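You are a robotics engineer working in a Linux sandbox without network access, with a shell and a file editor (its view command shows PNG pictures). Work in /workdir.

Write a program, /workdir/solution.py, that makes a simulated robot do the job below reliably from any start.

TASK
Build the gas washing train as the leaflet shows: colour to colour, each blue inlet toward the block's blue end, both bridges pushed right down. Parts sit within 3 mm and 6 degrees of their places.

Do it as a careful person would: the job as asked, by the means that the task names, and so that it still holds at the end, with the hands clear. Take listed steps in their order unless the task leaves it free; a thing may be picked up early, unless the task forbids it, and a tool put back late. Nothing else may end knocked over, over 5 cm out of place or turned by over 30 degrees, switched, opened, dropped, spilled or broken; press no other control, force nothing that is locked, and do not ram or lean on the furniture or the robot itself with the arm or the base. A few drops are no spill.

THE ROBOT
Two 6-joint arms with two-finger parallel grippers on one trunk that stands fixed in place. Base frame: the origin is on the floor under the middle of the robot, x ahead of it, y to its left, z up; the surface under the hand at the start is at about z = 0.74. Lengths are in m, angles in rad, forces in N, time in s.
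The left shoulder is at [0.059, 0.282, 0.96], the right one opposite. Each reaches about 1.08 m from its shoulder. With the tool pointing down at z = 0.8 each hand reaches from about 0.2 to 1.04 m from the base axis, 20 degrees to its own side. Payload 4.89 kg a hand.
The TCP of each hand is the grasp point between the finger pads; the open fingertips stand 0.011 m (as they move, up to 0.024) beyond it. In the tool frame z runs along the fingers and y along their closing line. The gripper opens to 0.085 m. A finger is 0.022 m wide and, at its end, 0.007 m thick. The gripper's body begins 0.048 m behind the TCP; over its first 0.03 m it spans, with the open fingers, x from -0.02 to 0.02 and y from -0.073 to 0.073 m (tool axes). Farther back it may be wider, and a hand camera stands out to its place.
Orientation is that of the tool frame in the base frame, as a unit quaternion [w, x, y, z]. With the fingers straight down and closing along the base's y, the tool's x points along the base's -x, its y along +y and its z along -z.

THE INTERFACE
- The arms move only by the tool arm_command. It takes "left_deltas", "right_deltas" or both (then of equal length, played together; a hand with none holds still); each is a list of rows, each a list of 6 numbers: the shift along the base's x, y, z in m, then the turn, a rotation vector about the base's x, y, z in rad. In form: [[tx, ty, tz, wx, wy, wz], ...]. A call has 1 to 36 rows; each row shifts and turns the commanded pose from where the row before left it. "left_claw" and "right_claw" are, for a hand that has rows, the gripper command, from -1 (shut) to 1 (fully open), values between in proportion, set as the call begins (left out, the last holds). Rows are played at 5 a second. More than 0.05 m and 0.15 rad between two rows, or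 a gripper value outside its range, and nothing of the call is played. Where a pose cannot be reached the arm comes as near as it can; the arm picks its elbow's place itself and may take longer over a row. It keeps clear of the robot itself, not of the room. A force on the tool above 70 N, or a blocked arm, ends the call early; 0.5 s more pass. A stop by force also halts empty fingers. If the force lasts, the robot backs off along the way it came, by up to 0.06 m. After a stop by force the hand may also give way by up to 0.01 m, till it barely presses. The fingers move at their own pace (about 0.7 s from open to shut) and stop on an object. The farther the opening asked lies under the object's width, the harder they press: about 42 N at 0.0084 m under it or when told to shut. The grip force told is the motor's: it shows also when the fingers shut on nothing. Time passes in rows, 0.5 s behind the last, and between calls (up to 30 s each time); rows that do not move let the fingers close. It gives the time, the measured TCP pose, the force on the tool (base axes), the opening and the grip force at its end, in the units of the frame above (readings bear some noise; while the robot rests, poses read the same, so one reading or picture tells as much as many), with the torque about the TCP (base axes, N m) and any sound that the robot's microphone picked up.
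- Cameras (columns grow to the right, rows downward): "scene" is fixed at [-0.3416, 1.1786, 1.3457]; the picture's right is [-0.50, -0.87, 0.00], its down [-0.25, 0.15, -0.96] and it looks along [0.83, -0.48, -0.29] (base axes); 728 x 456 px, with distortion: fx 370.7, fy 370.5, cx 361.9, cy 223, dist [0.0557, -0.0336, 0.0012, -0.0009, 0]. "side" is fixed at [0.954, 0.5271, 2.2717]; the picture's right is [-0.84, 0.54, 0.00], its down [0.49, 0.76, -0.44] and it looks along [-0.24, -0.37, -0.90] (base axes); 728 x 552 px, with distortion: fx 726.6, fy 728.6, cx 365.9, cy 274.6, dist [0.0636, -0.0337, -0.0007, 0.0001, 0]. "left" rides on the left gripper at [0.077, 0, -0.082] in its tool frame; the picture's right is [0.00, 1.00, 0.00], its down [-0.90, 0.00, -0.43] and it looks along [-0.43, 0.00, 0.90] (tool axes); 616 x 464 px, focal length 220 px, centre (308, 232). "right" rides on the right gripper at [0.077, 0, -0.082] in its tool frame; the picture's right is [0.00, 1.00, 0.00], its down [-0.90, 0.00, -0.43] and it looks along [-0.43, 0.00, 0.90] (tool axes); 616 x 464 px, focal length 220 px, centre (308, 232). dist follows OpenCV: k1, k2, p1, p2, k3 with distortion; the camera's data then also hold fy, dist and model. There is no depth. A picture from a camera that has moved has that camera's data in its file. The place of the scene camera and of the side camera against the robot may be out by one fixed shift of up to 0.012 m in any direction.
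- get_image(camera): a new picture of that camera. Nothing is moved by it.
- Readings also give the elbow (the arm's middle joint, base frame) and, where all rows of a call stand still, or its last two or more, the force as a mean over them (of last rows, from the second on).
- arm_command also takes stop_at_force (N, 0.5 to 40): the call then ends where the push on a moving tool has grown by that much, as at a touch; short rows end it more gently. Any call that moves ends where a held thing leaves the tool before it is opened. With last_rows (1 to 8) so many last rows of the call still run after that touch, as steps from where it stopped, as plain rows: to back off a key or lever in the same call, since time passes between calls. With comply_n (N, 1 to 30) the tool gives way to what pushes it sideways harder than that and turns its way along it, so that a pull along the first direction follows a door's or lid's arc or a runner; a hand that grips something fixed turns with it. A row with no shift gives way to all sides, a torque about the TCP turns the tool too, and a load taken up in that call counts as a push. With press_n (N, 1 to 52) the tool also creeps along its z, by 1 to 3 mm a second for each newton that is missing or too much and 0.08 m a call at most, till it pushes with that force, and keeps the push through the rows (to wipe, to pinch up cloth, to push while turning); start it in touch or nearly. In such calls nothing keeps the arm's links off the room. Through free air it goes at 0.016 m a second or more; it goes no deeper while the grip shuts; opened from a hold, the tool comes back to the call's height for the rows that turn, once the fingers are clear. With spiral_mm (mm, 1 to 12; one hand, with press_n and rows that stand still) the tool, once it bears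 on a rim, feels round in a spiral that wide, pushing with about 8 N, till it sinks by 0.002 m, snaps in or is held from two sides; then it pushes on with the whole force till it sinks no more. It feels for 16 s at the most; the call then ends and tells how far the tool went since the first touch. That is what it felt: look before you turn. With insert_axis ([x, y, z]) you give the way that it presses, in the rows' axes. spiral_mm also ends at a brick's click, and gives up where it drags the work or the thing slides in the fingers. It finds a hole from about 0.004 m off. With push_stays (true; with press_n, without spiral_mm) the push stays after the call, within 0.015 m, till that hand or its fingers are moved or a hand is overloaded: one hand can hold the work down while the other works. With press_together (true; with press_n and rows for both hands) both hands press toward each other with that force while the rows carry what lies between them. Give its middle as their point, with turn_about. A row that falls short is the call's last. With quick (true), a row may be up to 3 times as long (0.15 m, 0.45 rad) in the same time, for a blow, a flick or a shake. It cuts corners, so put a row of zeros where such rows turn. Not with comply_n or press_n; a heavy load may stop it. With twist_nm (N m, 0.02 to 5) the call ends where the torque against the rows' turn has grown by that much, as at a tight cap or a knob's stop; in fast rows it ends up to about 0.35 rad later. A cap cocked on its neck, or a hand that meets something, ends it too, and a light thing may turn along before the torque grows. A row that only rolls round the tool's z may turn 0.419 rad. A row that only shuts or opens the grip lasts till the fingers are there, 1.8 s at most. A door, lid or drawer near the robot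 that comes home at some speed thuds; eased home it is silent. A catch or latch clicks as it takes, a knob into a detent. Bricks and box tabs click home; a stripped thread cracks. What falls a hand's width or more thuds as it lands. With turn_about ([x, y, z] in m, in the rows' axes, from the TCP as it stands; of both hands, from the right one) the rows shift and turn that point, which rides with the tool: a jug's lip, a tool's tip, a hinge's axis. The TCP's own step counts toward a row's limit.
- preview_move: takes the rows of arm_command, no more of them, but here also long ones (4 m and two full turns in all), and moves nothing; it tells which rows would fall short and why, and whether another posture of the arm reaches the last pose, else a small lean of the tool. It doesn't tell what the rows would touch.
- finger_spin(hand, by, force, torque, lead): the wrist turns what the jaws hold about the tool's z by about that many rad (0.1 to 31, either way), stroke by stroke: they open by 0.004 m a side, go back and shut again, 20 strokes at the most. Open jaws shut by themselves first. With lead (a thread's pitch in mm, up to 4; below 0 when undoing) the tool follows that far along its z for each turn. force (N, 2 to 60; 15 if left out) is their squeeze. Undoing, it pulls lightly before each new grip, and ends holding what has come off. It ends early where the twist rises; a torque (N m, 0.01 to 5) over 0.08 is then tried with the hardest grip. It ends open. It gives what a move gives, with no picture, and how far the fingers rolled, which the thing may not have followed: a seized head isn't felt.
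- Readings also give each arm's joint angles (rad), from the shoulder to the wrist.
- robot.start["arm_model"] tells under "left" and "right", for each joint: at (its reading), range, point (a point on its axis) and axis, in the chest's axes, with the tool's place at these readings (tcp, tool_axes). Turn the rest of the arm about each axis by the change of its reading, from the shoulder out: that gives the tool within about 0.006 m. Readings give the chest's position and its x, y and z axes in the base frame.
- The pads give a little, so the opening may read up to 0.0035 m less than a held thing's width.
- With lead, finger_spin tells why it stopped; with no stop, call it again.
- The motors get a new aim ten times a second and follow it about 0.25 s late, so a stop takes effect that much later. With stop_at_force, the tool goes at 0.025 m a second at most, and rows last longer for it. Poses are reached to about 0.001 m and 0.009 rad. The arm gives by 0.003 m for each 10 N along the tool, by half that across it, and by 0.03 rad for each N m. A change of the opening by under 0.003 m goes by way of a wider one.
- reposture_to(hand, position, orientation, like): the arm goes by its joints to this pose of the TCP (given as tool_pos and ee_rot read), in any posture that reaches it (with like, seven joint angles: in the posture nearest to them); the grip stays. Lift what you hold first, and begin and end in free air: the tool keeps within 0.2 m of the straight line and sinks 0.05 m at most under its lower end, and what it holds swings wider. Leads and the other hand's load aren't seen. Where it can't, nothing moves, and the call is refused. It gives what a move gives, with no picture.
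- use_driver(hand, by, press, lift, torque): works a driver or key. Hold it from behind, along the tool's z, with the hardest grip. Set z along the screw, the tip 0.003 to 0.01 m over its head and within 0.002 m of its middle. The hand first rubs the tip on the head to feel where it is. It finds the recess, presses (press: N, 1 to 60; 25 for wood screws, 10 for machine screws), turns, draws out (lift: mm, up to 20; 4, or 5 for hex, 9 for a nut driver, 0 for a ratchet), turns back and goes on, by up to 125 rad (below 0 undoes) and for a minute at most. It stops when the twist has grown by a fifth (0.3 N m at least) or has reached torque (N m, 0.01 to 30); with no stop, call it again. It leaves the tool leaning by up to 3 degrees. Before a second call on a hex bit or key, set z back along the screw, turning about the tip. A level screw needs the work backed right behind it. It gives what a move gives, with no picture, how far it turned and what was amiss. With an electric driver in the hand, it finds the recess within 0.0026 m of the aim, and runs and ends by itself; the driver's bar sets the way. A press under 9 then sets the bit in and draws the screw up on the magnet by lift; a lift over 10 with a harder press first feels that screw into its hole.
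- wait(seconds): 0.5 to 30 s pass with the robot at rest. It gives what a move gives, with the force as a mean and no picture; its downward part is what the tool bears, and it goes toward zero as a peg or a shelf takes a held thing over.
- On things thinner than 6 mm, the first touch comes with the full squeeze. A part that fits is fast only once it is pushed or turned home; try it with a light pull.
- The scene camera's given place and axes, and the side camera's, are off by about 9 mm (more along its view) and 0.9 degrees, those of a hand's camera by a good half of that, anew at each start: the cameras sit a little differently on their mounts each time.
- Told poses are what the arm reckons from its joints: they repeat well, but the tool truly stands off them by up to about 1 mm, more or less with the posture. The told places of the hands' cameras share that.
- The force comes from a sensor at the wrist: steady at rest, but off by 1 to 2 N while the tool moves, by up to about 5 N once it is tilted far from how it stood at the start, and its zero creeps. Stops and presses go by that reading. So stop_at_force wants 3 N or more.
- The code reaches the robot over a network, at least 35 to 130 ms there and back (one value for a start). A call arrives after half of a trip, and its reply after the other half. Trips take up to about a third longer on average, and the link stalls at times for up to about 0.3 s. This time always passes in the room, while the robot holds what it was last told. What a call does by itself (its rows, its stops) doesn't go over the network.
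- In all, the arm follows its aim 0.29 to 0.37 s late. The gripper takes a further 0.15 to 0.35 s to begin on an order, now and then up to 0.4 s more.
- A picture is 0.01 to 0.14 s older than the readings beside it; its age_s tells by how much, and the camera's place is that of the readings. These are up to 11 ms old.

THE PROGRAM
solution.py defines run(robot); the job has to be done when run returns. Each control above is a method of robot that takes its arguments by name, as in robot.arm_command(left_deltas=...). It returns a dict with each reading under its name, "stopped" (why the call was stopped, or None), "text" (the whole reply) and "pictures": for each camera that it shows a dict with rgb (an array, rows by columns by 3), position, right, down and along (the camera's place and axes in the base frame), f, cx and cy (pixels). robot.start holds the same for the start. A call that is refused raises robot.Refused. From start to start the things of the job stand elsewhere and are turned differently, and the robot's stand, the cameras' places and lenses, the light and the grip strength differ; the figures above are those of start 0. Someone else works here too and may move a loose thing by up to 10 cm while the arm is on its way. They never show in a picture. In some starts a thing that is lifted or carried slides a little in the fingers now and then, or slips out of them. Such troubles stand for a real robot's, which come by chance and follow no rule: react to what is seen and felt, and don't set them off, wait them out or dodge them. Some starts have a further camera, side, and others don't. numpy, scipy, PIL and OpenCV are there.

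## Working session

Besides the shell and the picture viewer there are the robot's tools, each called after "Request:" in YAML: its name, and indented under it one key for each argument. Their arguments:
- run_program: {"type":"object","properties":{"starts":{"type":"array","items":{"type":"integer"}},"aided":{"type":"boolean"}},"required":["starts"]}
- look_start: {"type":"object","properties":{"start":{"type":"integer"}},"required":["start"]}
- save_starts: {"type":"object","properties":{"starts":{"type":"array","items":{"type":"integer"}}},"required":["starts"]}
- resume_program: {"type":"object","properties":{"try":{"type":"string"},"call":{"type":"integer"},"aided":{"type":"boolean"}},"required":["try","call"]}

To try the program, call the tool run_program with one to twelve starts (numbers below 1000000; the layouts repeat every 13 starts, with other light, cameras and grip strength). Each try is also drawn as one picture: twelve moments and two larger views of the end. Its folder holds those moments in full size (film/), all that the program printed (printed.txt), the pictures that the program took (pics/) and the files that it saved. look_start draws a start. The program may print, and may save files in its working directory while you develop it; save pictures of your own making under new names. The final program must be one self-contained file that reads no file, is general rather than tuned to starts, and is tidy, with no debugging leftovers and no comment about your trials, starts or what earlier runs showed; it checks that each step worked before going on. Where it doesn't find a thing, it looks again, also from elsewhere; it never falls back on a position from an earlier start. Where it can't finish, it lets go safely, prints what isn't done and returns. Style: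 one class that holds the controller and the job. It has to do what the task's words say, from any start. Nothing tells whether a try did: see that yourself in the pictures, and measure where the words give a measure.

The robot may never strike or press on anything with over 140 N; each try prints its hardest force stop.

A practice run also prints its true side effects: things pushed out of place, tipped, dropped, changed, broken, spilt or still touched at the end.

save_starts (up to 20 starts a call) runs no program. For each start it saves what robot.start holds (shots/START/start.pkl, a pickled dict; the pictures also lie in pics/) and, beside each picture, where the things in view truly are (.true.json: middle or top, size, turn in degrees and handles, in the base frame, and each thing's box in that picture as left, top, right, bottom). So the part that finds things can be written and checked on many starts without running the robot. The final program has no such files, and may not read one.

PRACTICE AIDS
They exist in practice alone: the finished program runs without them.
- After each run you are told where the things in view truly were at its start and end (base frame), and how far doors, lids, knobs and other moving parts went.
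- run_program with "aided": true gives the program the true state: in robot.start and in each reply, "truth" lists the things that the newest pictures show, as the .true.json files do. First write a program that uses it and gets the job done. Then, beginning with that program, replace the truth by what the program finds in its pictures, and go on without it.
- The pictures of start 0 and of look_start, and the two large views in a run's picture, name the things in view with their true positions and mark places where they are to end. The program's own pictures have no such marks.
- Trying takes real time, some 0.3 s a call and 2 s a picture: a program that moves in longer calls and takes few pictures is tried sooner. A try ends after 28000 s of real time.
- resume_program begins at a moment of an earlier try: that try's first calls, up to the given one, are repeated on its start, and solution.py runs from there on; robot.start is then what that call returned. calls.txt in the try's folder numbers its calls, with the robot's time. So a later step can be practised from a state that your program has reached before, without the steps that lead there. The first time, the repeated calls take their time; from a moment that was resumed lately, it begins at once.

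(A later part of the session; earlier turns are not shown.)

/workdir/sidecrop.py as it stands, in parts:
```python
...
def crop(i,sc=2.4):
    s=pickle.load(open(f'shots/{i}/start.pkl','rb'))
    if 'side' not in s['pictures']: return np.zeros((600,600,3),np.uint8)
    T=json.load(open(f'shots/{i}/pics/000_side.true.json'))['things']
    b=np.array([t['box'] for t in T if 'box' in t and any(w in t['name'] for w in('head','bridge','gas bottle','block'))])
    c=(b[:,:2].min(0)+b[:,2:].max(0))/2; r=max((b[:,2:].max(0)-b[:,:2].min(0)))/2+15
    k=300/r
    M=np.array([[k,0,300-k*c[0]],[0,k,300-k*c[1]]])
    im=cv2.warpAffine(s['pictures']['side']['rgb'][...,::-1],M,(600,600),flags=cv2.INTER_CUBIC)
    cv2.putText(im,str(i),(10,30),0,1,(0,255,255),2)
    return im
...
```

View /workdir/v/a.png

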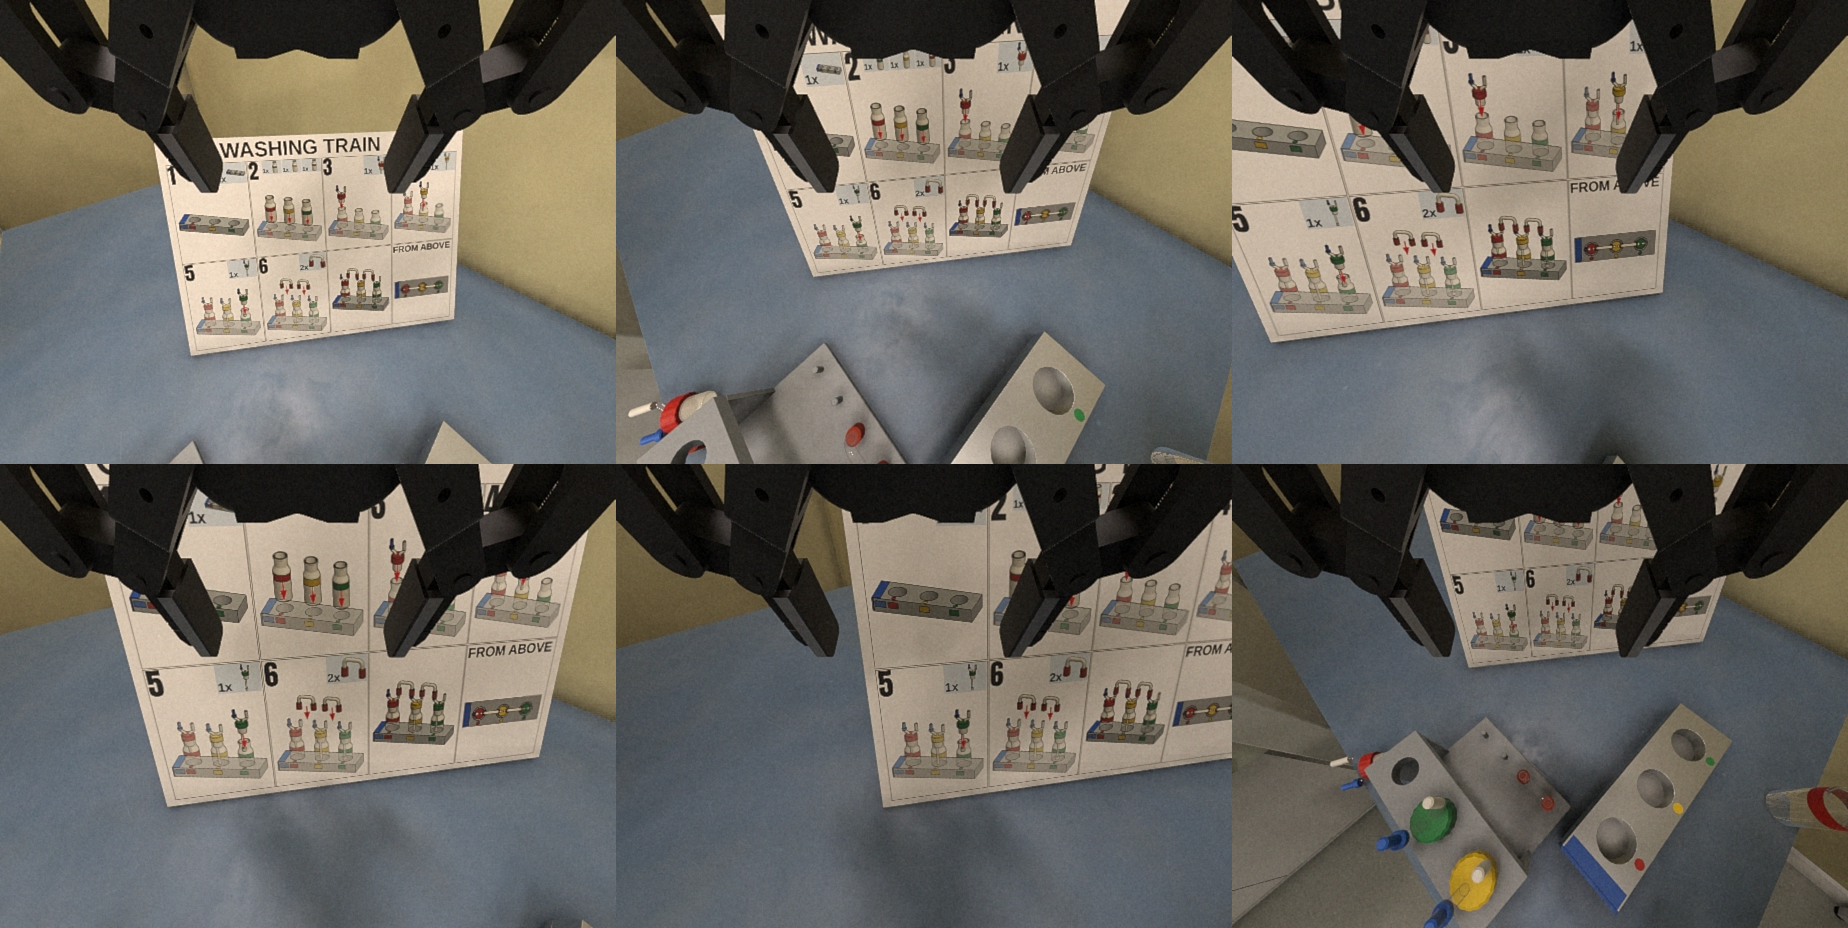

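View /workdir/runs/003_start4/film.png

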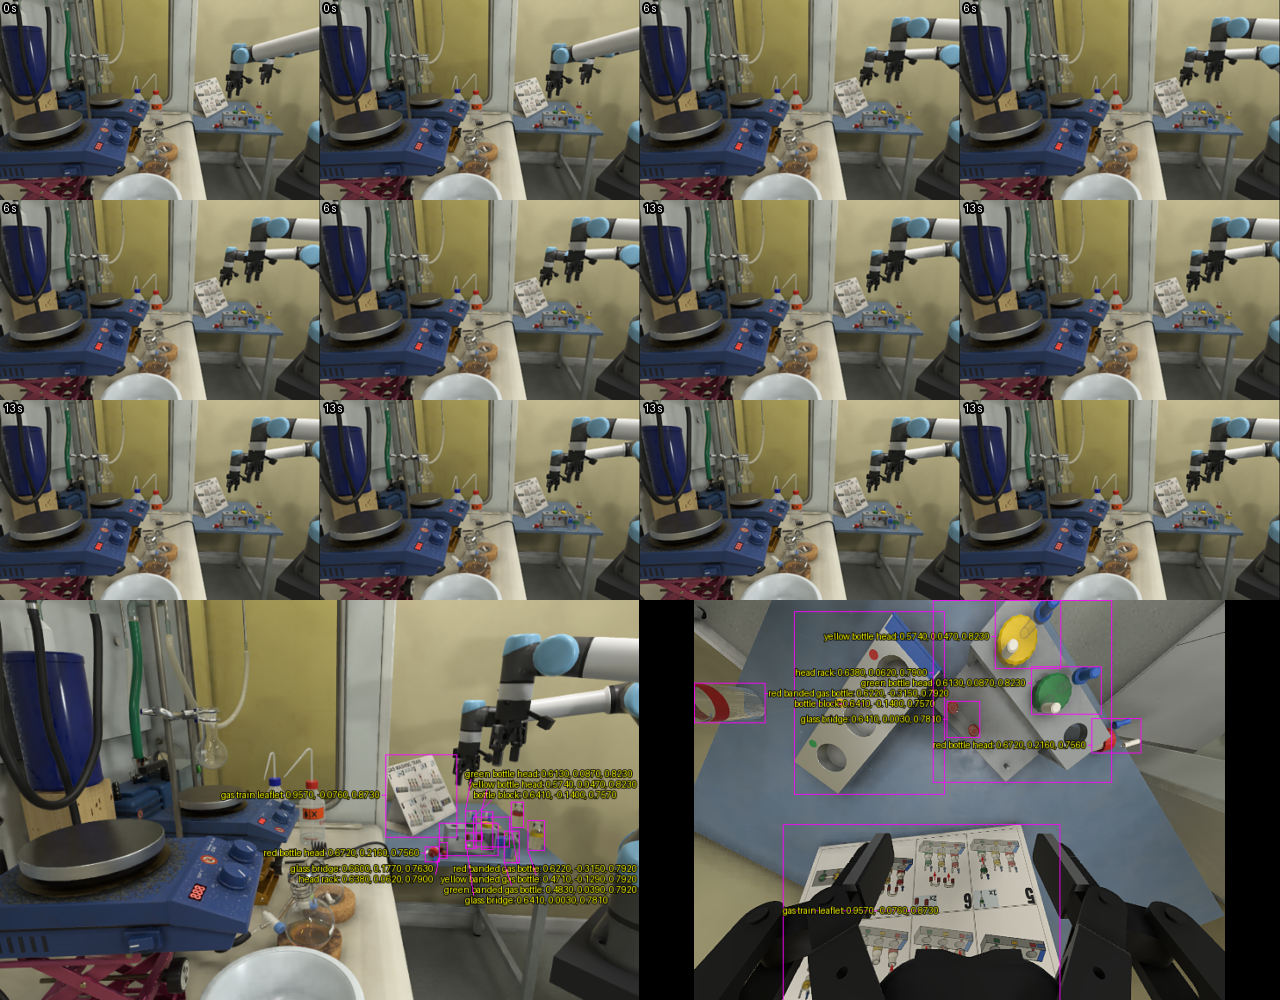

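```bash
cd /workdir; mkdir -p dev
cat > dev/xl.py <<'E'
import numpy as np, pickle, time
from scipy.spatial.transform import Rotation as Rot
def R_of(q): return Rot.from_quat([q[1],q[2],q[3],q[0]]).as_matrix()
def Rz(a): return Rot.from_euler('z',a,degrees=True).as_matrix()
def tool(yaw, pitch=0.0, roll=0.0):
    return Rz(yaw)@np.diag([-1.,1,-1])@Rot.from_euler('y',pitch,degrees=True).as_matrix()@Rot.from_euler('x',roll,degrees=True).as_matrix()
CAM=np.array([0.077,0,-0.082]); AL=np.array([-0.43,0,0.903])
class X:
    def __init__(s,robot):
        s.r=robot; s.last=robot.start; s.log=[]
    def pose(s,h): return np.array(s.last[h+'_tool_pos']),R_of(s.last[h+'_ee_rot'])
    def go(s,h,p,R,claw=None,step=0.035,hold=1,**kw):
        p0,R0=s.pose(h); d=np.array(p)-p0; w=Rot.from_matrix(R@R0.T).as_rotvec()
        n=int(max(1,np.ceil(np.linalg.norm(d)/step),np.ceil(np.linalg.norm(w)/0.12)))
        k={h+'_deltas':[list(np.r_[d,w]/n)]*n+[[0]*6]*hold}
        if claw is not None: k[h+'_claw']=claw
        s.last=s.r.arm_command(**k,**kw)
        p1,R1=s.pose(h)
        print('go',h,n,np.round(p1,4),np.round(p1-p,4),np.round(Rot.from_matrix(R1@R.T).as_rotvec(),3),s.last['stopped'],'F',s.last[h+'_ft_force'],'T',s.last[h+'_torque'],'w',s.last[h+'_width'],s.last[h+'_grasp_force'],s.last['time_s'])
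    def look(s,h,target,R,dist):
        s.go(h,np.array(target)-R@(CAM+AL*dist),R); s.pic(h)
    def pic(s,h):
        r=s.r.get_image(camera=h)
        s.log.append((h,dict(s.last),r))
    def save(s): pickle.dump(s.log,open('log.pkl','wb'))
E
cat > solution.py <<'E'
import sys; sys.path.insert(0,'/workdir/dev')
from xl import *
def run(robot):
    x=X(robot); h='right'
    print(robot.preview_move(right_deltas=[[0.1,0,0,0,0,0],[1.0,0,0,0,0,0]]))
    print(robot.preview_move(right_deltas=[[0.1,0,0,0,0,0]]))
    print(robot.preview_move(right_deltas=[[-0.3,0.2,-0.2,0,0,0]]))
    x.go('left',[0.45,0.15,1.15],tool(0))
    # block from many sides
    B=[0.338,-0.527,0.774]
    for yaw,pit,d in [(0,0,.33),(90,0,.3),(90,25,.28),(-90,0,.3),(-90,25,.28),(-150,0,.3),(-150,25,.26),(-90,10,.22)]:
        x.look(h,B,tool(yaw,pit),d)
    # red head
    H=[0.518,-0.596,0.757]
    x.go(h,[0.5,-0.6,0.98],tool(0,0))
    for yaw,pit,d in [(0,25,.14),(0,0,.14),(0,-20,.14),(-60,-15,.14),(-60,20,.14),(0,0,.2),(60,-15,.14),(60,20,.15)]:
        x.look(h,H,tool(yaw,pit),d)
    x.go(h,[0.52,-0.56,1.0],tool(60,0))
    # bridge on the pegs
    G=[0.505,-0.451,0.781]
    for yaw,pit,d in [(90,-20,.21),(90,0,.2),(90,25,.22),(45,0,.22),(0,0,.24),(-60,25,.26)]:
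        x.look(h,G,tool(yaw,pit),d)
    x.go(h,[0.55,-0.45,1.05],tool(0,0))
    for yaw,pit,d in [(0,0,.2),(0,25,.17),(60,0,.17),(60,25,.14)]:
        x.look(h,[0.72,-0.35,0.754],tool(yaw,pit),d)
    x.go(h,[0.55,-0.45,1.05],tool(0,0))
    for yaw,pit,d in [(0,25,.25),(45,25,.24),(90,25,.24)]:
        x.look(h,[0.468,-0.329,0.754],tool(yaw,pit),d)
    x.go(h,[0.45,-0.6,1.05],tool(0,0))
    x.go(h,[0.35,-0.7,1.05],tool(-90,0))
    for yaw,pit,d in [(-90,25,.2),(-90,0,.2),(-90,-25,.19),(-130,-35,.18)]:
        x.look(h,[0.27,-0.727,0.80],tool(yaw,pit),d)
    x.save()
E
```

```text
(no output)
```

Request:
run_program:
  starts: [5]
  aided: true

```text
start 5: the program ran to its end; ended at 94 s after 76 calls; force stops 0; side effects: none; picture: runs/004_start5/film.png
truly, at the start (base frame, m): bottle block middle [0.338, -0.527, 0.757], turned 93.0 degrees; red banded gas bottle middle [0.27, -0.727, 0.792], turned 178.0 degrees; red bottle head middle [0.518, -0.596, 0.756], turned -120.0 degrees; yellow banded gas bottle middle [0.415, -0.316, 0.792], turned 170.0 degrees; yellow bottle head middle [0.72, -0.35, 0.754], turned -55.0 degrees; green banded gas bottle middle [0.31, -0.36, 0.792], turned -90.0 degrees; green bottle head middle [0.468, -0.329, 0.754], turned 128.0 degrees; glass bridge middle [0.505, -0.451, 0.781], turned 0.0 degrees; glass bridge middle [0.592, -0.424, 0.775], turned 14.0 degrees; gas train leaflet middle [0.675, -0.702, 0.873], turned -128.0 degrees; right hotplate plug middle [0.868, -0.12, 0.786], turned -90.0 degrees; head rack middle [0.545, -0.407, 0.79], turned -90.0 degrees
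truly, at the end (base frame, m): bottle block middle [0.338, -0.527, 0.757], turned 93.0 degrees; red banded gas bottle middle [0.27, -0.727, 0.792], turned 178.0 degrees; red bottle head middle [0.518, -0.596, 0.756], turned -120.0 degrees; yellow banded gas bottle middle [0.415, -0.316, 0.792], turned 170.0 degrees; yellow bottle head middle [0.72, -0.35, 0.754], turned -55.0 degrees; green banded gas bottle middle [0.31, -0.36, 0.792], turned -90.0 degrees; green bottle head middle [0.468, -0.329, 0.754], turned 128.0 degrees; glass bridge middle [0.505, -0.451, 0.781], turned 0.0 degrees; glass bridge middle [0.592, -0.424, 0.775], turned 14.0 degrees; gas train leaflet middle [0.675, -0.702, 0.873], turned -128.0 degrees; head rack middle [0.545, -0.407, 0.79], turned -90.0 degrees
001 -0.0002] [0.004 0.    0.002] None F [-0.5, 0.4, -0.4] T [-0.03, -0.09, 0.01] w 0.0851 0.1 53.9
go right 10 [ 0.5213 -0.4798  0.935 ] [-0.0002 -0.0002  0.0008] [-0.003  0.006 -0.003] None F [-0.8, 1.5, 1.8] T [-0.29, -0.17, 0.01] w 0.0851 0.0 56.9
go right 10 [ 0.5499 -0.4492  1.0502] [-0.0001  0.0008  0.0002] [ 0.002  0.002 -0.002] None F [-0.1, 0.2, 0.3] T [-0.04, -0.03, 0.0] w 0.0851 0.1 59.9
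go right 8 [ 0.7112 -0.3507  0.8522] [ 0.0002 -0.0007 -0.0004] [0.004 0.002 0.006] None F [-0.3, -0.4, -0.4] T [0.06, -0.07, 0.01] w 0.0851 0.1 62.4
go right 4 [ 0.7533 -0.3498  0.8173] [-0.0005  0.0002  0.0001] [-0.004 -0.003  0.001] None F [0.4, -0.7, 1.7] T [0.08, -0.05, -0.04] w 0.0851 0.1 64.2
go right 10 [ 0.7224 -0.3465  0.8253] [ 0.0005  0.0001 -0.0002] [0.002 0.001 0.002] None F [0.0, 0.3, -0.3] T [-0.03, 0.0, 0.01] w 0.0851 0.1 67.2
go right 4 [ 0.7366 -0.3207  0.7874] [-0.0004 -0.0001  0.0002] [ 0.001  0.002 -0.003] None F [0.7, -1.4, 0.8] T [0.23, 0.09, -0.05] w 0.0851 0.1 68.9
go right 10 [ 0.5496 -0.4499  1.0499] [-0.0004  0.0001 -0.0001] [-0.004  0.     0.   ] None F [-0.4, 0.4, -0.4] T [-0.04, -0.06, 0.01] w 0.0851 0.0 71.9
go right 6 [ 0.5007 -0.3288  0.8965] [-0.0004  0.0002 -0.0007] [-0.004  0.005  0.001] None F [1.0, -1.0, 2.3] T [0.14, -0.02, -0.06] w 0.0851 0.0 74.0
go right 7 [ 0.4917 -0.3054  0.8877] [0.0002 0.0001 0.0005] [ 0.004  0.004 -0.001] None F [1.0, -1.9, 1.0] T [0.3, 0.08, -0.12] w 0.0851 0.2 76.4
go right 7 [ 0.4683 -0.2958  0.8877] [0.0003 0.     0.0005] [ 0.003  0.002 -0.002] None F [0.3, -1.2, -0.8] T [0.13, 0.04, -0.01] w 0.0851 0.0 78.8
go right 14 [ 0.45   -0.5991  1.0495] [ 0.      0.0009 -0.0005] [-0.004  0.006  0.002] None F [-0.9, -0.3, -0.4] T [0.06, -0.11, 0.0] w 0.0851 0.0 82.6
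go right 14 [ 0.3503 -0.7001  1.0499] [ 0.0003 -0.0001 -0.0001] [-0.003 -0.    -0.003] None F [0.1, 0.2, -0.4] T [-0.01, 0.04, 0.02] w 0.0851 0.0 86.3
go right 6 [ 0.2702 -0.7607  0.8932] [ 0.0002 -0.0002  0.    ] [-0.004  0.002 -0.001] None F [-0.9, 1.9, 0.9] T [-0.27, -0.14, -0.05] w 0.0851 0.1 88.4
go right 4 [ 0.2702 -0.7182  0.8987] [ 0.0002 -0.0002  0.0001] [ 0.001  0.004 -0.003] None F [-0.5, -0.4, 0.2] T [0.07, -0.07, 0.02] w 0.0851 0.1 90.2
go right 4 [ 0.2711 -0.6852  0.8791] [ 0.0011 -0.0003 -0.0001] [ 0.    -0.002  0.002] None F [0.2, -1.9, -0.7] T [0.23, 0.02, 0.01] w 0.0851 0.1 92.0
go right 7 [ 0.299  -0.6913  0.8662] [-0.0009  0.0001  0.0005] [0.003 0.    0.001] None F [1.1, -2.1, 0.8] T [0.29, 0.09, -0.17] w 0.0851 0.1 94.3
```

```bash
cd /workdir; head -c 3800 runs/004_start5/printed.txt | cut -c1-900; cat > dev/mont.py <<'E'
import pickle,cv2,numpy as np,sys
# mont.py run out half scale cols idx...
run,out,half,sc,cols=sys.argv[1],sys.argv[2],int(sys.argv[3]),float(sys.argv[4]),int(sys.argv[5])
L=pickle.load(open(f'/workdir/runs/{run}/log.pkl','rb'))
ims=[]
for i in map(int,sys.argv[6:]):
    h,st,r=L[i]; im=r['pictures'][h]['rgb'][...,::-1]
    if half: im=im[232-half:232+half,308-half:308+half]
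    im=cv2.resize(im,None,fx=sc,fy=sc,interpolation=cv2.INTER_CUBIC)
    cv2.putText(im,str(i),(5,20),0,.7,(0,255,255),2); ims.append(im)
while len(ims)%cols: ims.append(ims[0]*0)
cv2.imwrite(out,np.vstack([np.hstack(ims[j:j+cols]) for j in range(0,len(ims),cols)]))
E
python3 dev/mont.py 004_start5 v/a.png 100 2.6 3 8 9 10 11 12 14;  python3 dev/mont.py 004_start5 v/b.png 64 4 3 16 17 18 19 20 21
```

```text
{'stopped': None, 'text': 'right hand would fall short: row 2 (row 2: joint 3 at its end (1 is at the shoulder); short by 0.686 m and 0.0 rad; no clear posture reaches the last pose from here)', 'right hand would fall short': 'row 2 (row 2: joint 3 at its end (1 is at the shoulder); short by 0.686 m and 0.0 rad; no clear posture reaches the last pose from here)', 'truth': [{'name': 'bottle block', 'centre': [0.338, -0.527, 0.757], 'size': [0.248, 0.076, 0.034], 'yaw': 93.0, 'tilt': 0, 'foot_top_z': [0.74, 0.774]}, {'name': 'red banded gas bottle', 'centre': [0.27, -0.727, 0.792], 'size': [0.042, 0.042, 0.105], 'yaw': 178.0, 'tilt': 0, 'foot_top_z': [0.74, 0.845]}, {'name': 'red bottle head', 'centre': [0.518, -0.596, 0.756], 'size': [0.045, 0.034, 0.097], 'yaw': -120.0, 'tilt': 90, 'foot_top_z': [0.73, 0.783]}, {'name': 'yellow banded gas bottle', 'centre': [0.415, -0.316, 0.792], 'size'
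{'stopped': None, 'text': 'every row is in reach', 'every row is in reach': '', 'truth': [{'name': 'bottle block', 'centre': [0.338, -0.527, 0.757], 'size': [0.248, 0.076, 0.034], 'yaw': 93.0, 'tilt': 0, 'foot_top_z': [0.74, 0.774]}, {'name': 'red banded gas bottle', 'centre': [0.27, -0.727, 0.792], 'size': [0.042, 0.042, 0.105], 'yaw': 178.0, 'tilt': 0, 'foot_top_z': [0.74, 0.845]}, {'name': 'red bottle head', 'centre': [0.518, -0.596, 0.756], 'size': [0.045, 0.034, 0.097], 'yaw': -120.0, 'tilt': 90, 'foot_top_z': [0.73, 0.783]}, {'name': 'yellow banded gas bottle', 'centre': [0.415, -0.316, 0.792], 'size': [0.042, 0.042, 0.105], 'yaw': 170.0, 'tilt': 0, 'foot_top_z': [0.74, 0.845]}, {'name': 'yellow bottle head', 'centre': [0.72, -0.35, 0.754], 'size': [0.045, 0.034, 0.137], 'yaw': -55.0, 'tilt': 83, 'foot_top_z': [0.717, 0.79]}, {'name': 'green banded gas bottle', 'centre': [0.31, -0.
```

View /workdir/v/a.png

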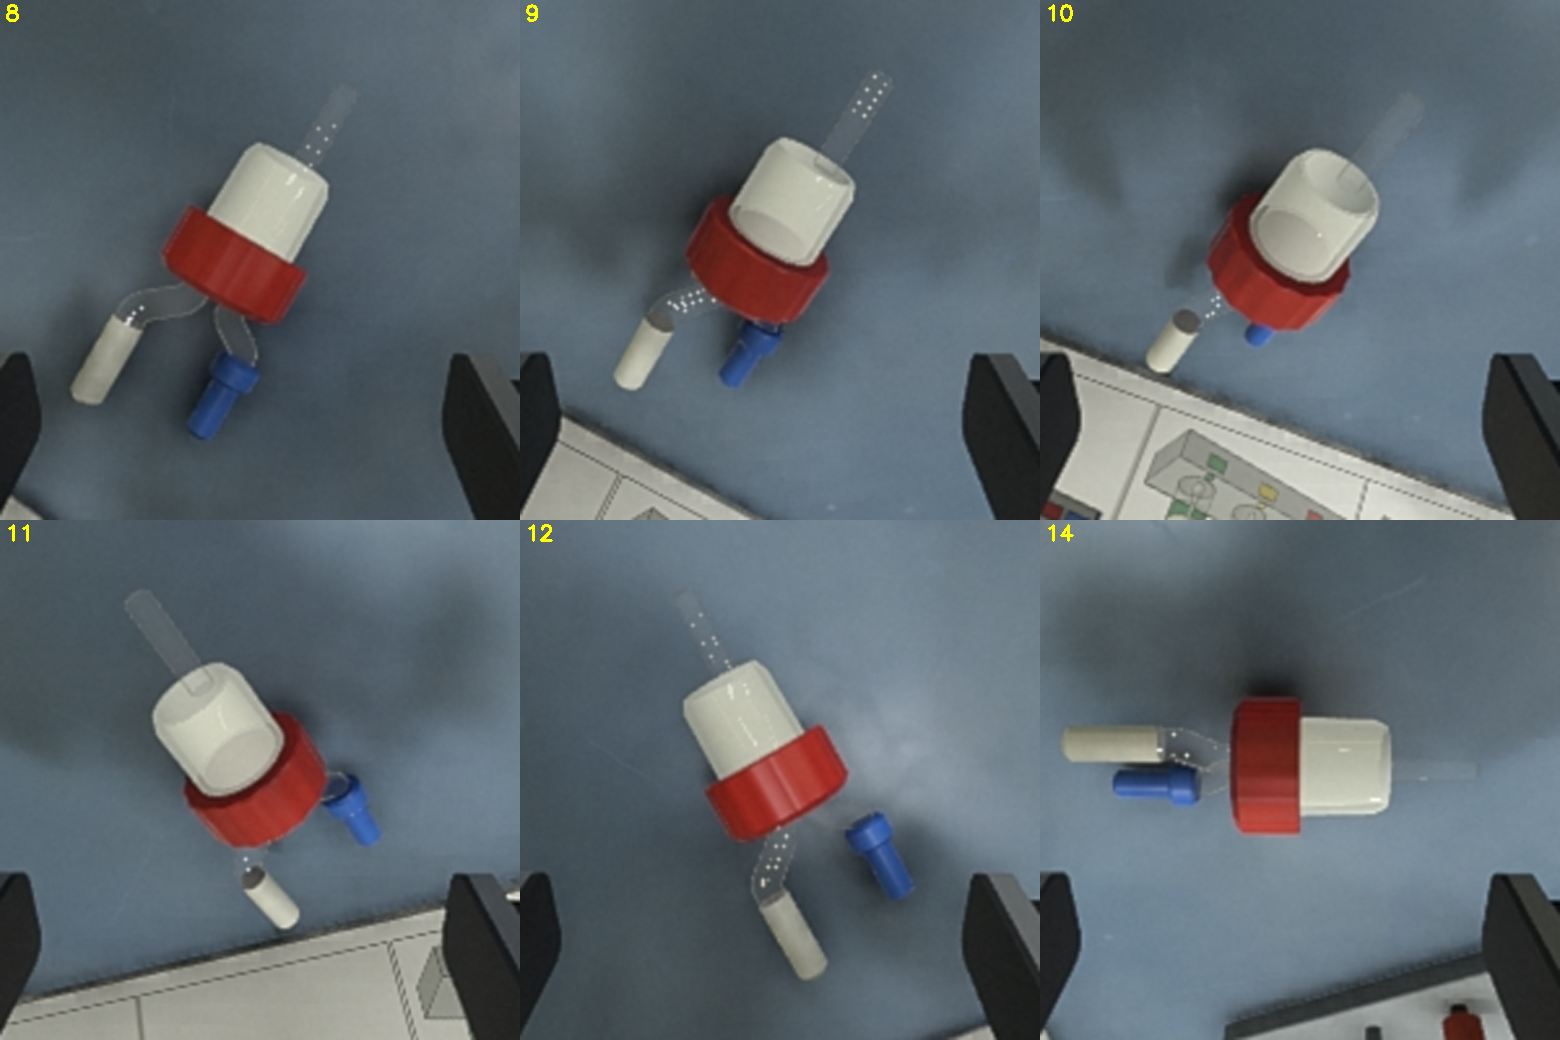

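View /workdir/v/b.png

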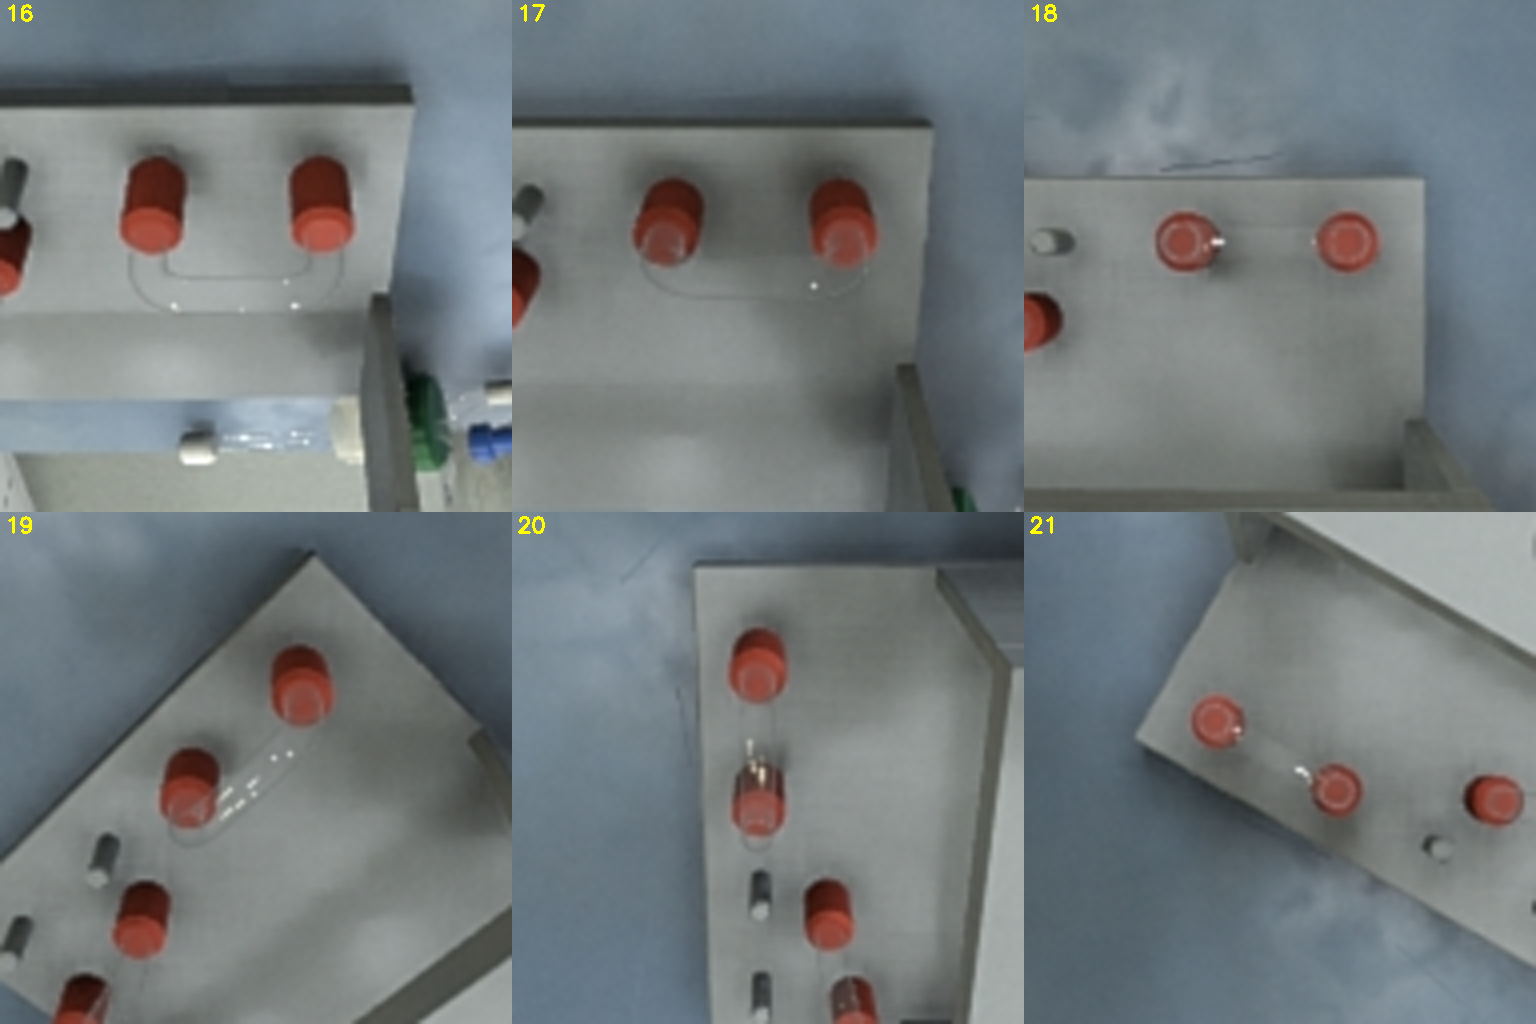

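```bash
cd /workdir; python3 dev/mont.py 004_start5 v/a.png 0 1 3 0 2 4 7 26 27;  python3 dev/mont.py 004_start5 v/b.png 110 2.3 3 23 25 29 30 31 32; grep -n '^go' runs/004_start5/printed.txt | head -12 | cut -c1-150
```

```text
4:go left 8 [0.4496 0.1503 1.1496] [-0.0004  0.0003 -0.0004] [0. 0. 0.] None F [0.1, -0.1, -0.1] T [0.03, 0.01, 0.01] w 0.0851 0.1 2.7
5:go right 7 [ 0.273  -0.5277  0.9901] [-0.0001 -0.0007  0.0001] [ 0.    -0.004  0.002] None F [0.0, -0.7, -0.6] T [0.12, -0.01, 0.01] w 0.0851 0.1 5.
6:go right 14 [ 0.3376 -0.579   0.9641] [-0.0004  0.      0.0012] [-0.004 -0.001 -0.006] None F [-0.2, 0.2, -0.3] T [-0.04, -0.02, 0.0] w 0.0851 0.0 8
7:go right 4 [ 0.3378 -0.4944  0.9468] [-0.0002 -0.0003 -0.0004] [0.    0.    0.001] None F [0.2, -1.5, -0.9] T [0.16, 0.03, 0.01] w 0.0851 0.0 10.6
8:go right 27 [ 0.3383 -0.4874  0.9511] [ 0.0003 -0.0124 -0.0118] [-0.011 -0.485 -2.184] None F [-0.3, -1.0, -1.1] T [0.09, -0.06, 0.06] w 0.0851 0.0 
9:go right 19 [ 0.3394 -0.4867  0.9511] [0.0014 0.0732 0.0039] [-2.47e-01 -1.00e-03 -2.24e+00] None F [0.1, -1.0, -0.9] T [0.11, -0.01, 0.03] w 0.0851
10:go right 11 [ 0.3398 -0.486   0.9519] [-0.0432  0.015  -0.011 ] [-0.214 -0.355 -1.147] None F [-0.2, -0.9, -0.4] T [0.1, -0.03, 0.03] w 0.0851 0.0 
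11:go right 11 [ 0.3398 -0.486   0.9519] [0.0304 0.0575 0.0247] [-0.182  0.105 -1.198] None F [0.1, -0.9, -0.4] T [0.11, 0.0, 0.02] w 0.0851 0.1 16.2
12:go right 19 [ 0.3402 -0.4846  0.951 ] [0.0022 0.0453 0.0591] [-0.103 -0.293 -2.203] None F [0.5, -0.8, -0.9] T [0.07, 0.04, 0.01] w 0.0851 0.0 17.2
13:go right 22 [ 0.5017 -0.5994  0.9801] [0.0017 0.0006 0.0001] [0.002 0.002 0.004] None F [-0.3, 0.1, -0.1] T [-0.02, -0.04, 0.02] w 0.0851 0.2 22.6
14:go right 6 [ 0.5517 -0.595   0.7898] [-0.0003  0.001  -0.0004] [-0.002 -0.003  0.   ] None F [-0.3, -0.6, 1.6] T [0.08, -0.16, -0.02] w 0.0851 0.0 
15:go right 4 [ 0.5354 -0.5963  0.802 ] [ 0.0006 -0.0003  0.0006] [ 0.    -0.002  0.   ] None F [-0.6, -0.4, -0.2] T [0.07, -0.08, 0.0] w 0.0851 0.1 2
```

View /workdir/v/a.png

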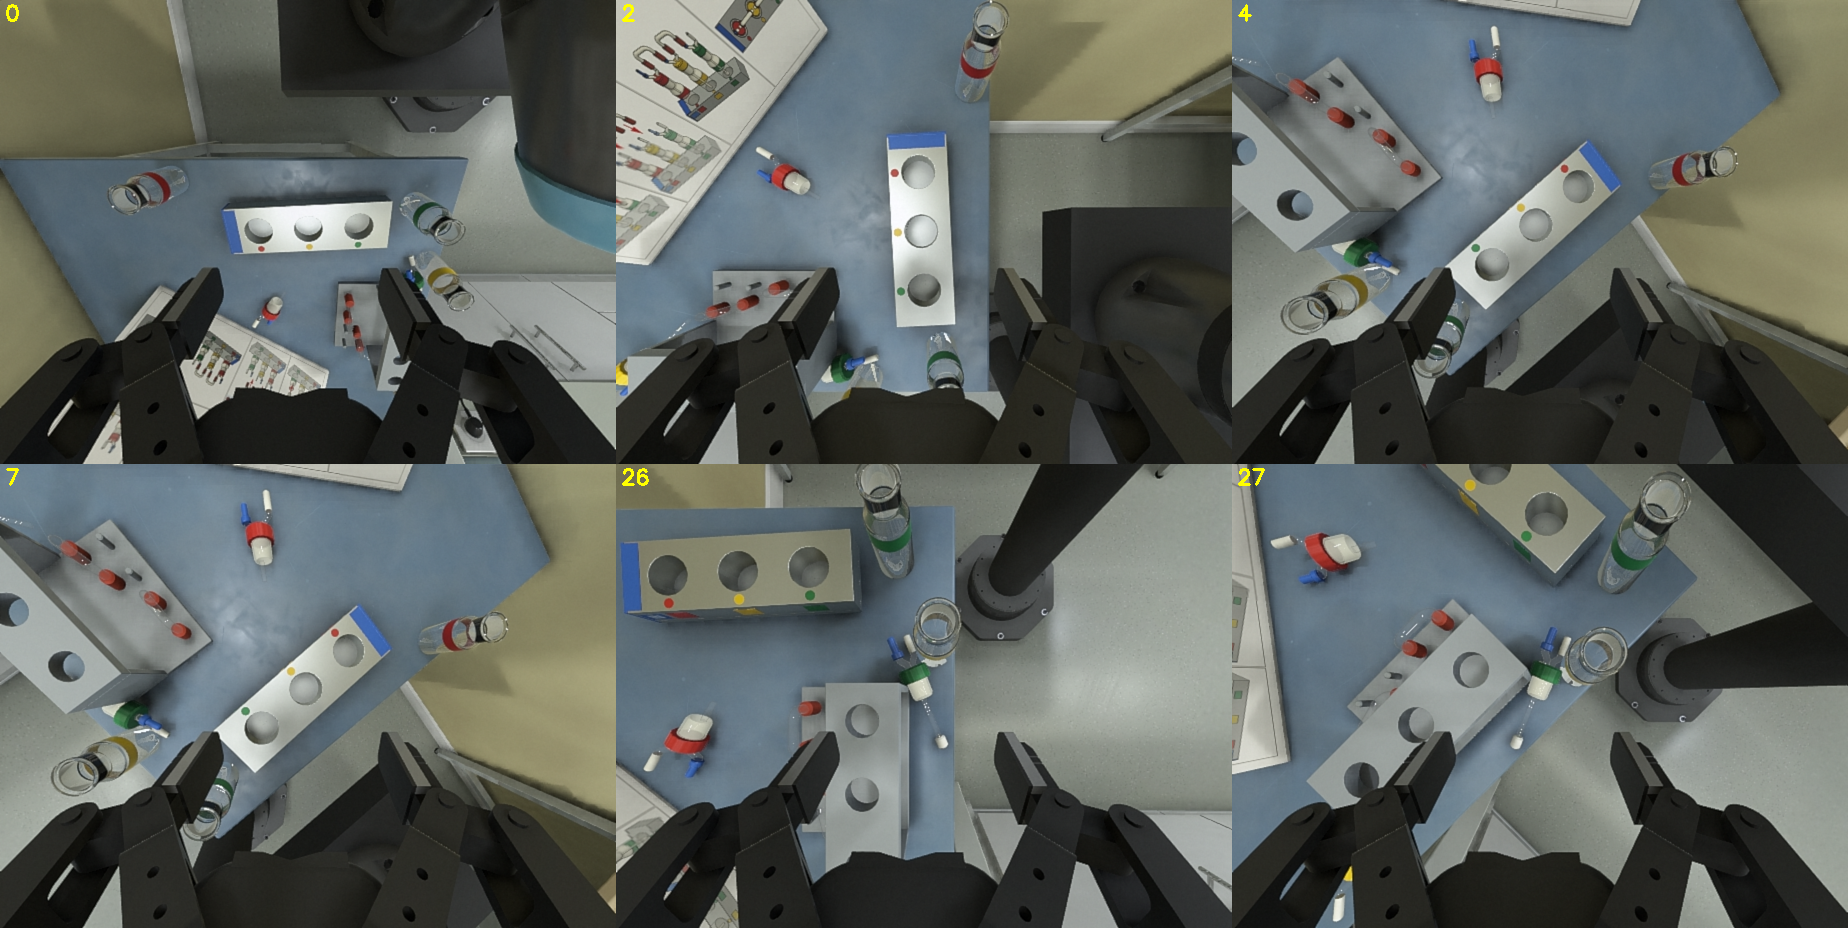

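View /workdir/v/b.png

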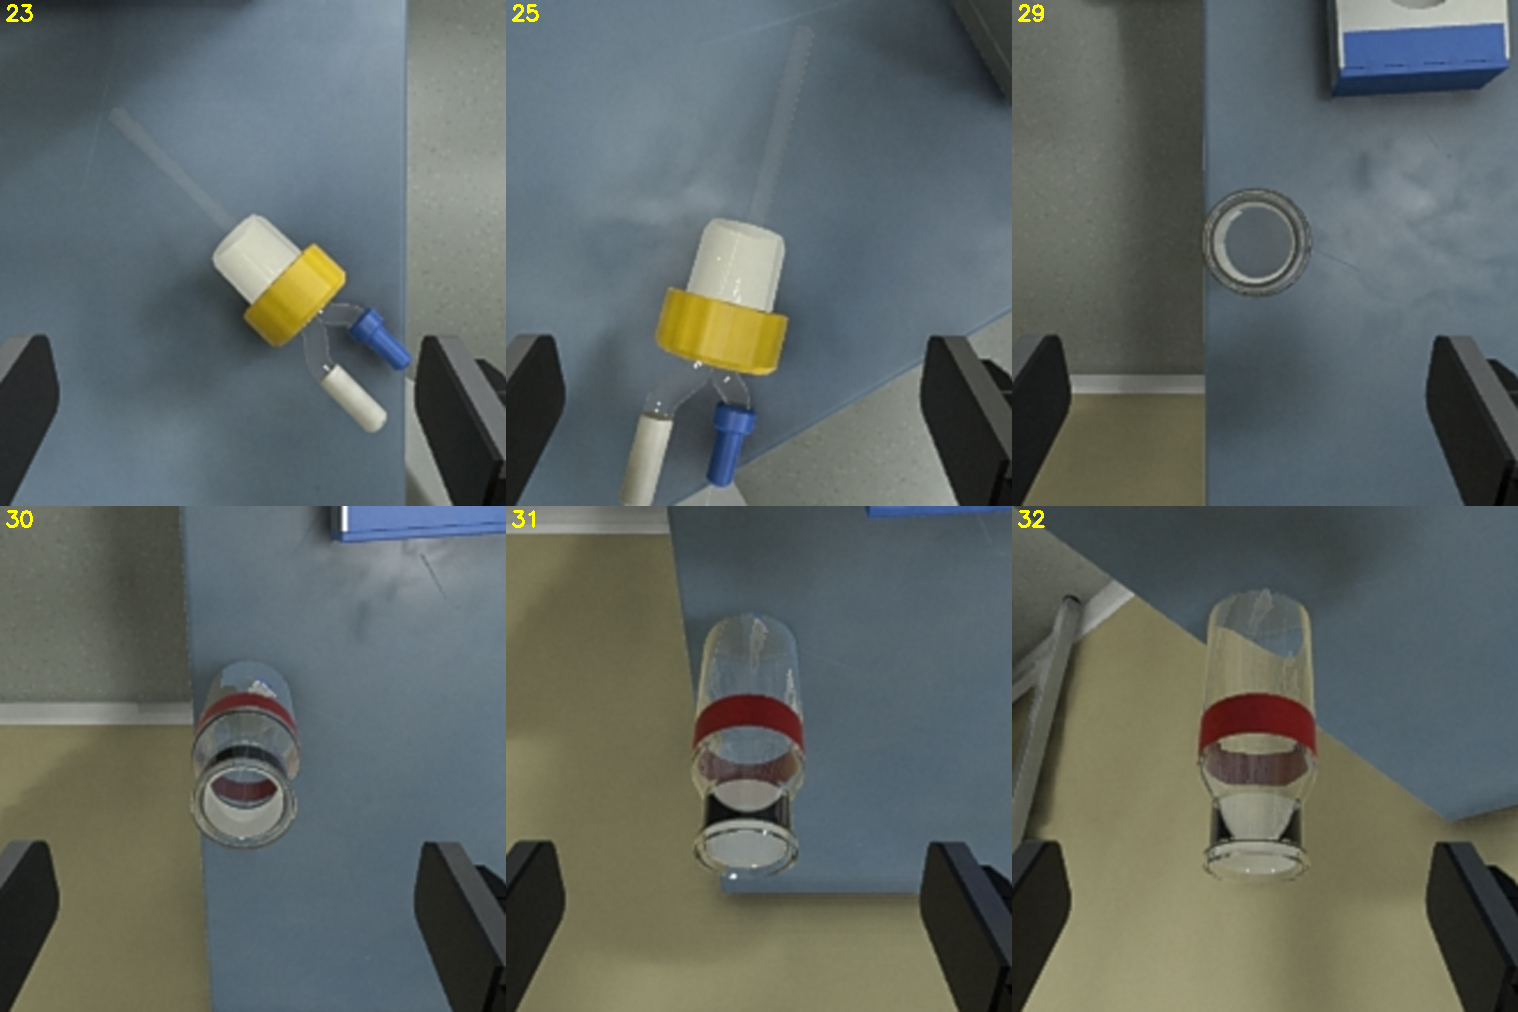

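```bash
cd /workdir; cat > dev/t1.py <<'E'
import pickle,cv2,numpy as np,sys,os
sys.path.insert(0,'dev')
from xl import *
np.set_printoptions(precision=4,suppress=True,linewidth=150)
L=pickle.load(open('runs/004_start5/log.pkl','rb'))
out=[]
for h,st,r in L:
    p=r['pictures'][h]; R=R_of(st[h+'_ee_rot']); t=np.array(st[h+'_tool_pos'])
    C=np.c_[p['right'],p['down'],p['along']]
    out.append(np.r_[R.T@(p['position']-t),(R.T@C)[:,2],(R.T@C)[:,0]])
out=np.array(out); print(out.mean(0),out.std(0))
for i in range(0,14):
    s=pickle.load(open(f'shots/{i}/start.pkl','rb'))
    for h in('left','right'):
        p=s['pictures'][h]; R=R_of(s[h+'_ee_rot']); t=np.array(s[h+'_tool_pos']); C=np.c_[p['right'],p['down'],p['along']]
        print(i,h,R.T@(p['position']-t),(R.T@C)[:,2],end=' ')
    print()
# rectify the block top
ims=[]
for i in (1,2,26):
    h,st,r=L[i]; p=r['pictures'][h]; C=np.c_[p['right'],p['down'],p['along']]
    u,v=np.meshgrid(np.arange(1400)*0.0002-0.14,0.05-np.arange(500)*0.0002)
    P=np.stack([u,v,0*u],-1)@Rz(93).T+[0.338,-0.527,0.774]
    q=(P-p['position'])@C
    im=cv2.remap(p['rgb'][...,::-1],(q[...,0]/q[...,2]*p['f']+p['cx']).astype('f4'),(q[...,1]/q[...,2]*p['f']+p['cy']).astype('f4'),cv2.INTER_CUBIC)
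    ims.append(im[::1])
cv2.imwrite('v/a.png',cv2.resize(np.vstack(ims[:2]),None,fx=1,fy=1))
E
python3 dev/t1.py
```

```text
[ 0.0771 -0.0001 -0.082  -0.4297  0.0003  0.903   0.001   1.      0.0001] [0.0004 0.0004 0.0002 0.0009 0.0007 0.0004 0.0007 0.     0.0009]
0 left [ 0.0766 -0.0011 -0.0814] [-0.4314  0.0002  0.9022] 0 right [ 0.0762  0.0005 -0.0821] [-0.4307  0.0004  0.9025] 
1 left [ 0.0777  0.0004 -0.0812] [-0.4316 -0.0018  0.902 ] 1 right [ 0.0763 -0.0004 -0.0823] [-0.431  -0.0013  0.9024] 
2 left [ 0.0763  0.0006 -0.0813] [-0.4295 -0.0002  0.903 ] 2 right [ 0.0774 -0.0002 -0.0823] [-0.4288  0.0007  0.9034] 
3 left [ 0.0772  0.0009 -0.0814] [-0.4309 -0.0005  0.9024] 3 right [ 0.0772 -0.0002 -0.0824] [-0.4301 -0.0022  0.9028] 
4 left [ 0.0772  0.001  -0.0814] [-0.4296 -0.0004  0.903 ] 4 right [ 0.0771 -0.0005 -0.0823] [-0.4294  0.0003  0.9031] 
5 left [ 0.0775  0.0008 -0.0816] [-0.4299  0.0001  0.9029] 5 right [ 0.0769 -0.0005 -0.0821] [-0.4284 -0.0002  0.9035] 
6 left [ 0.0762  0.0001 -0.0814] [-0.4301  0.0008  0.9028] 6 right [ 0.0771  0.0005 -0.0823] [-0.4291  0.002   0.9033] 
7 left [ 0.0777 -0.0005 -0.0814] [-0.4285  0.0001  0.9035] 7 right [ 0.0766  0.0001 -0.0819] [-0.4294 -0.0002  0.9031] 
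8 left [ 0.0773 -0.0007 -0.0815] [-0.4299  0.      0.9029] 8 right [ 0.0765  0.0003 -0.0821] [-0.4303 -0.0002  0.9027] 
9 left [ 0.0763 -0.001  -0.0814] [-0.4301  0.0002  0.9029] 9 right [ 0.0767  0.0007 -0.082 ] [-0.431  -0.0018  0.9024] 
10 left [ 0.076  -0.0007 -0.0814] [-0.4299 -0.0003  0.903 ] 10 right [ 0.077   0.0008 -0.0819] [-0.4308 -0.0001  0.9024] 
11 left [ 0.0749 -0.0006 -0.078 ] [-0.4313 -0.0014  0.9022] 11 right [ 0.0767  0.0004 -0.0823] [-0.4308 -0.0015  0.9024] 
12 left [ 0.0759 -0.001  -0.0813] [-0.4295 -0.0017  0.9031] 12 right [ 0.0769  0.0005 -0.0822] [-0.4296 -0.0012  0.9031] 
13 left [ 0.0768  0.001  -0.0814] [-0.4311  0.0011  0.9024] 13 right [ 0.0775 -0.0003 -0.0823] [-0.4312  0.0003  0.9023] 
```

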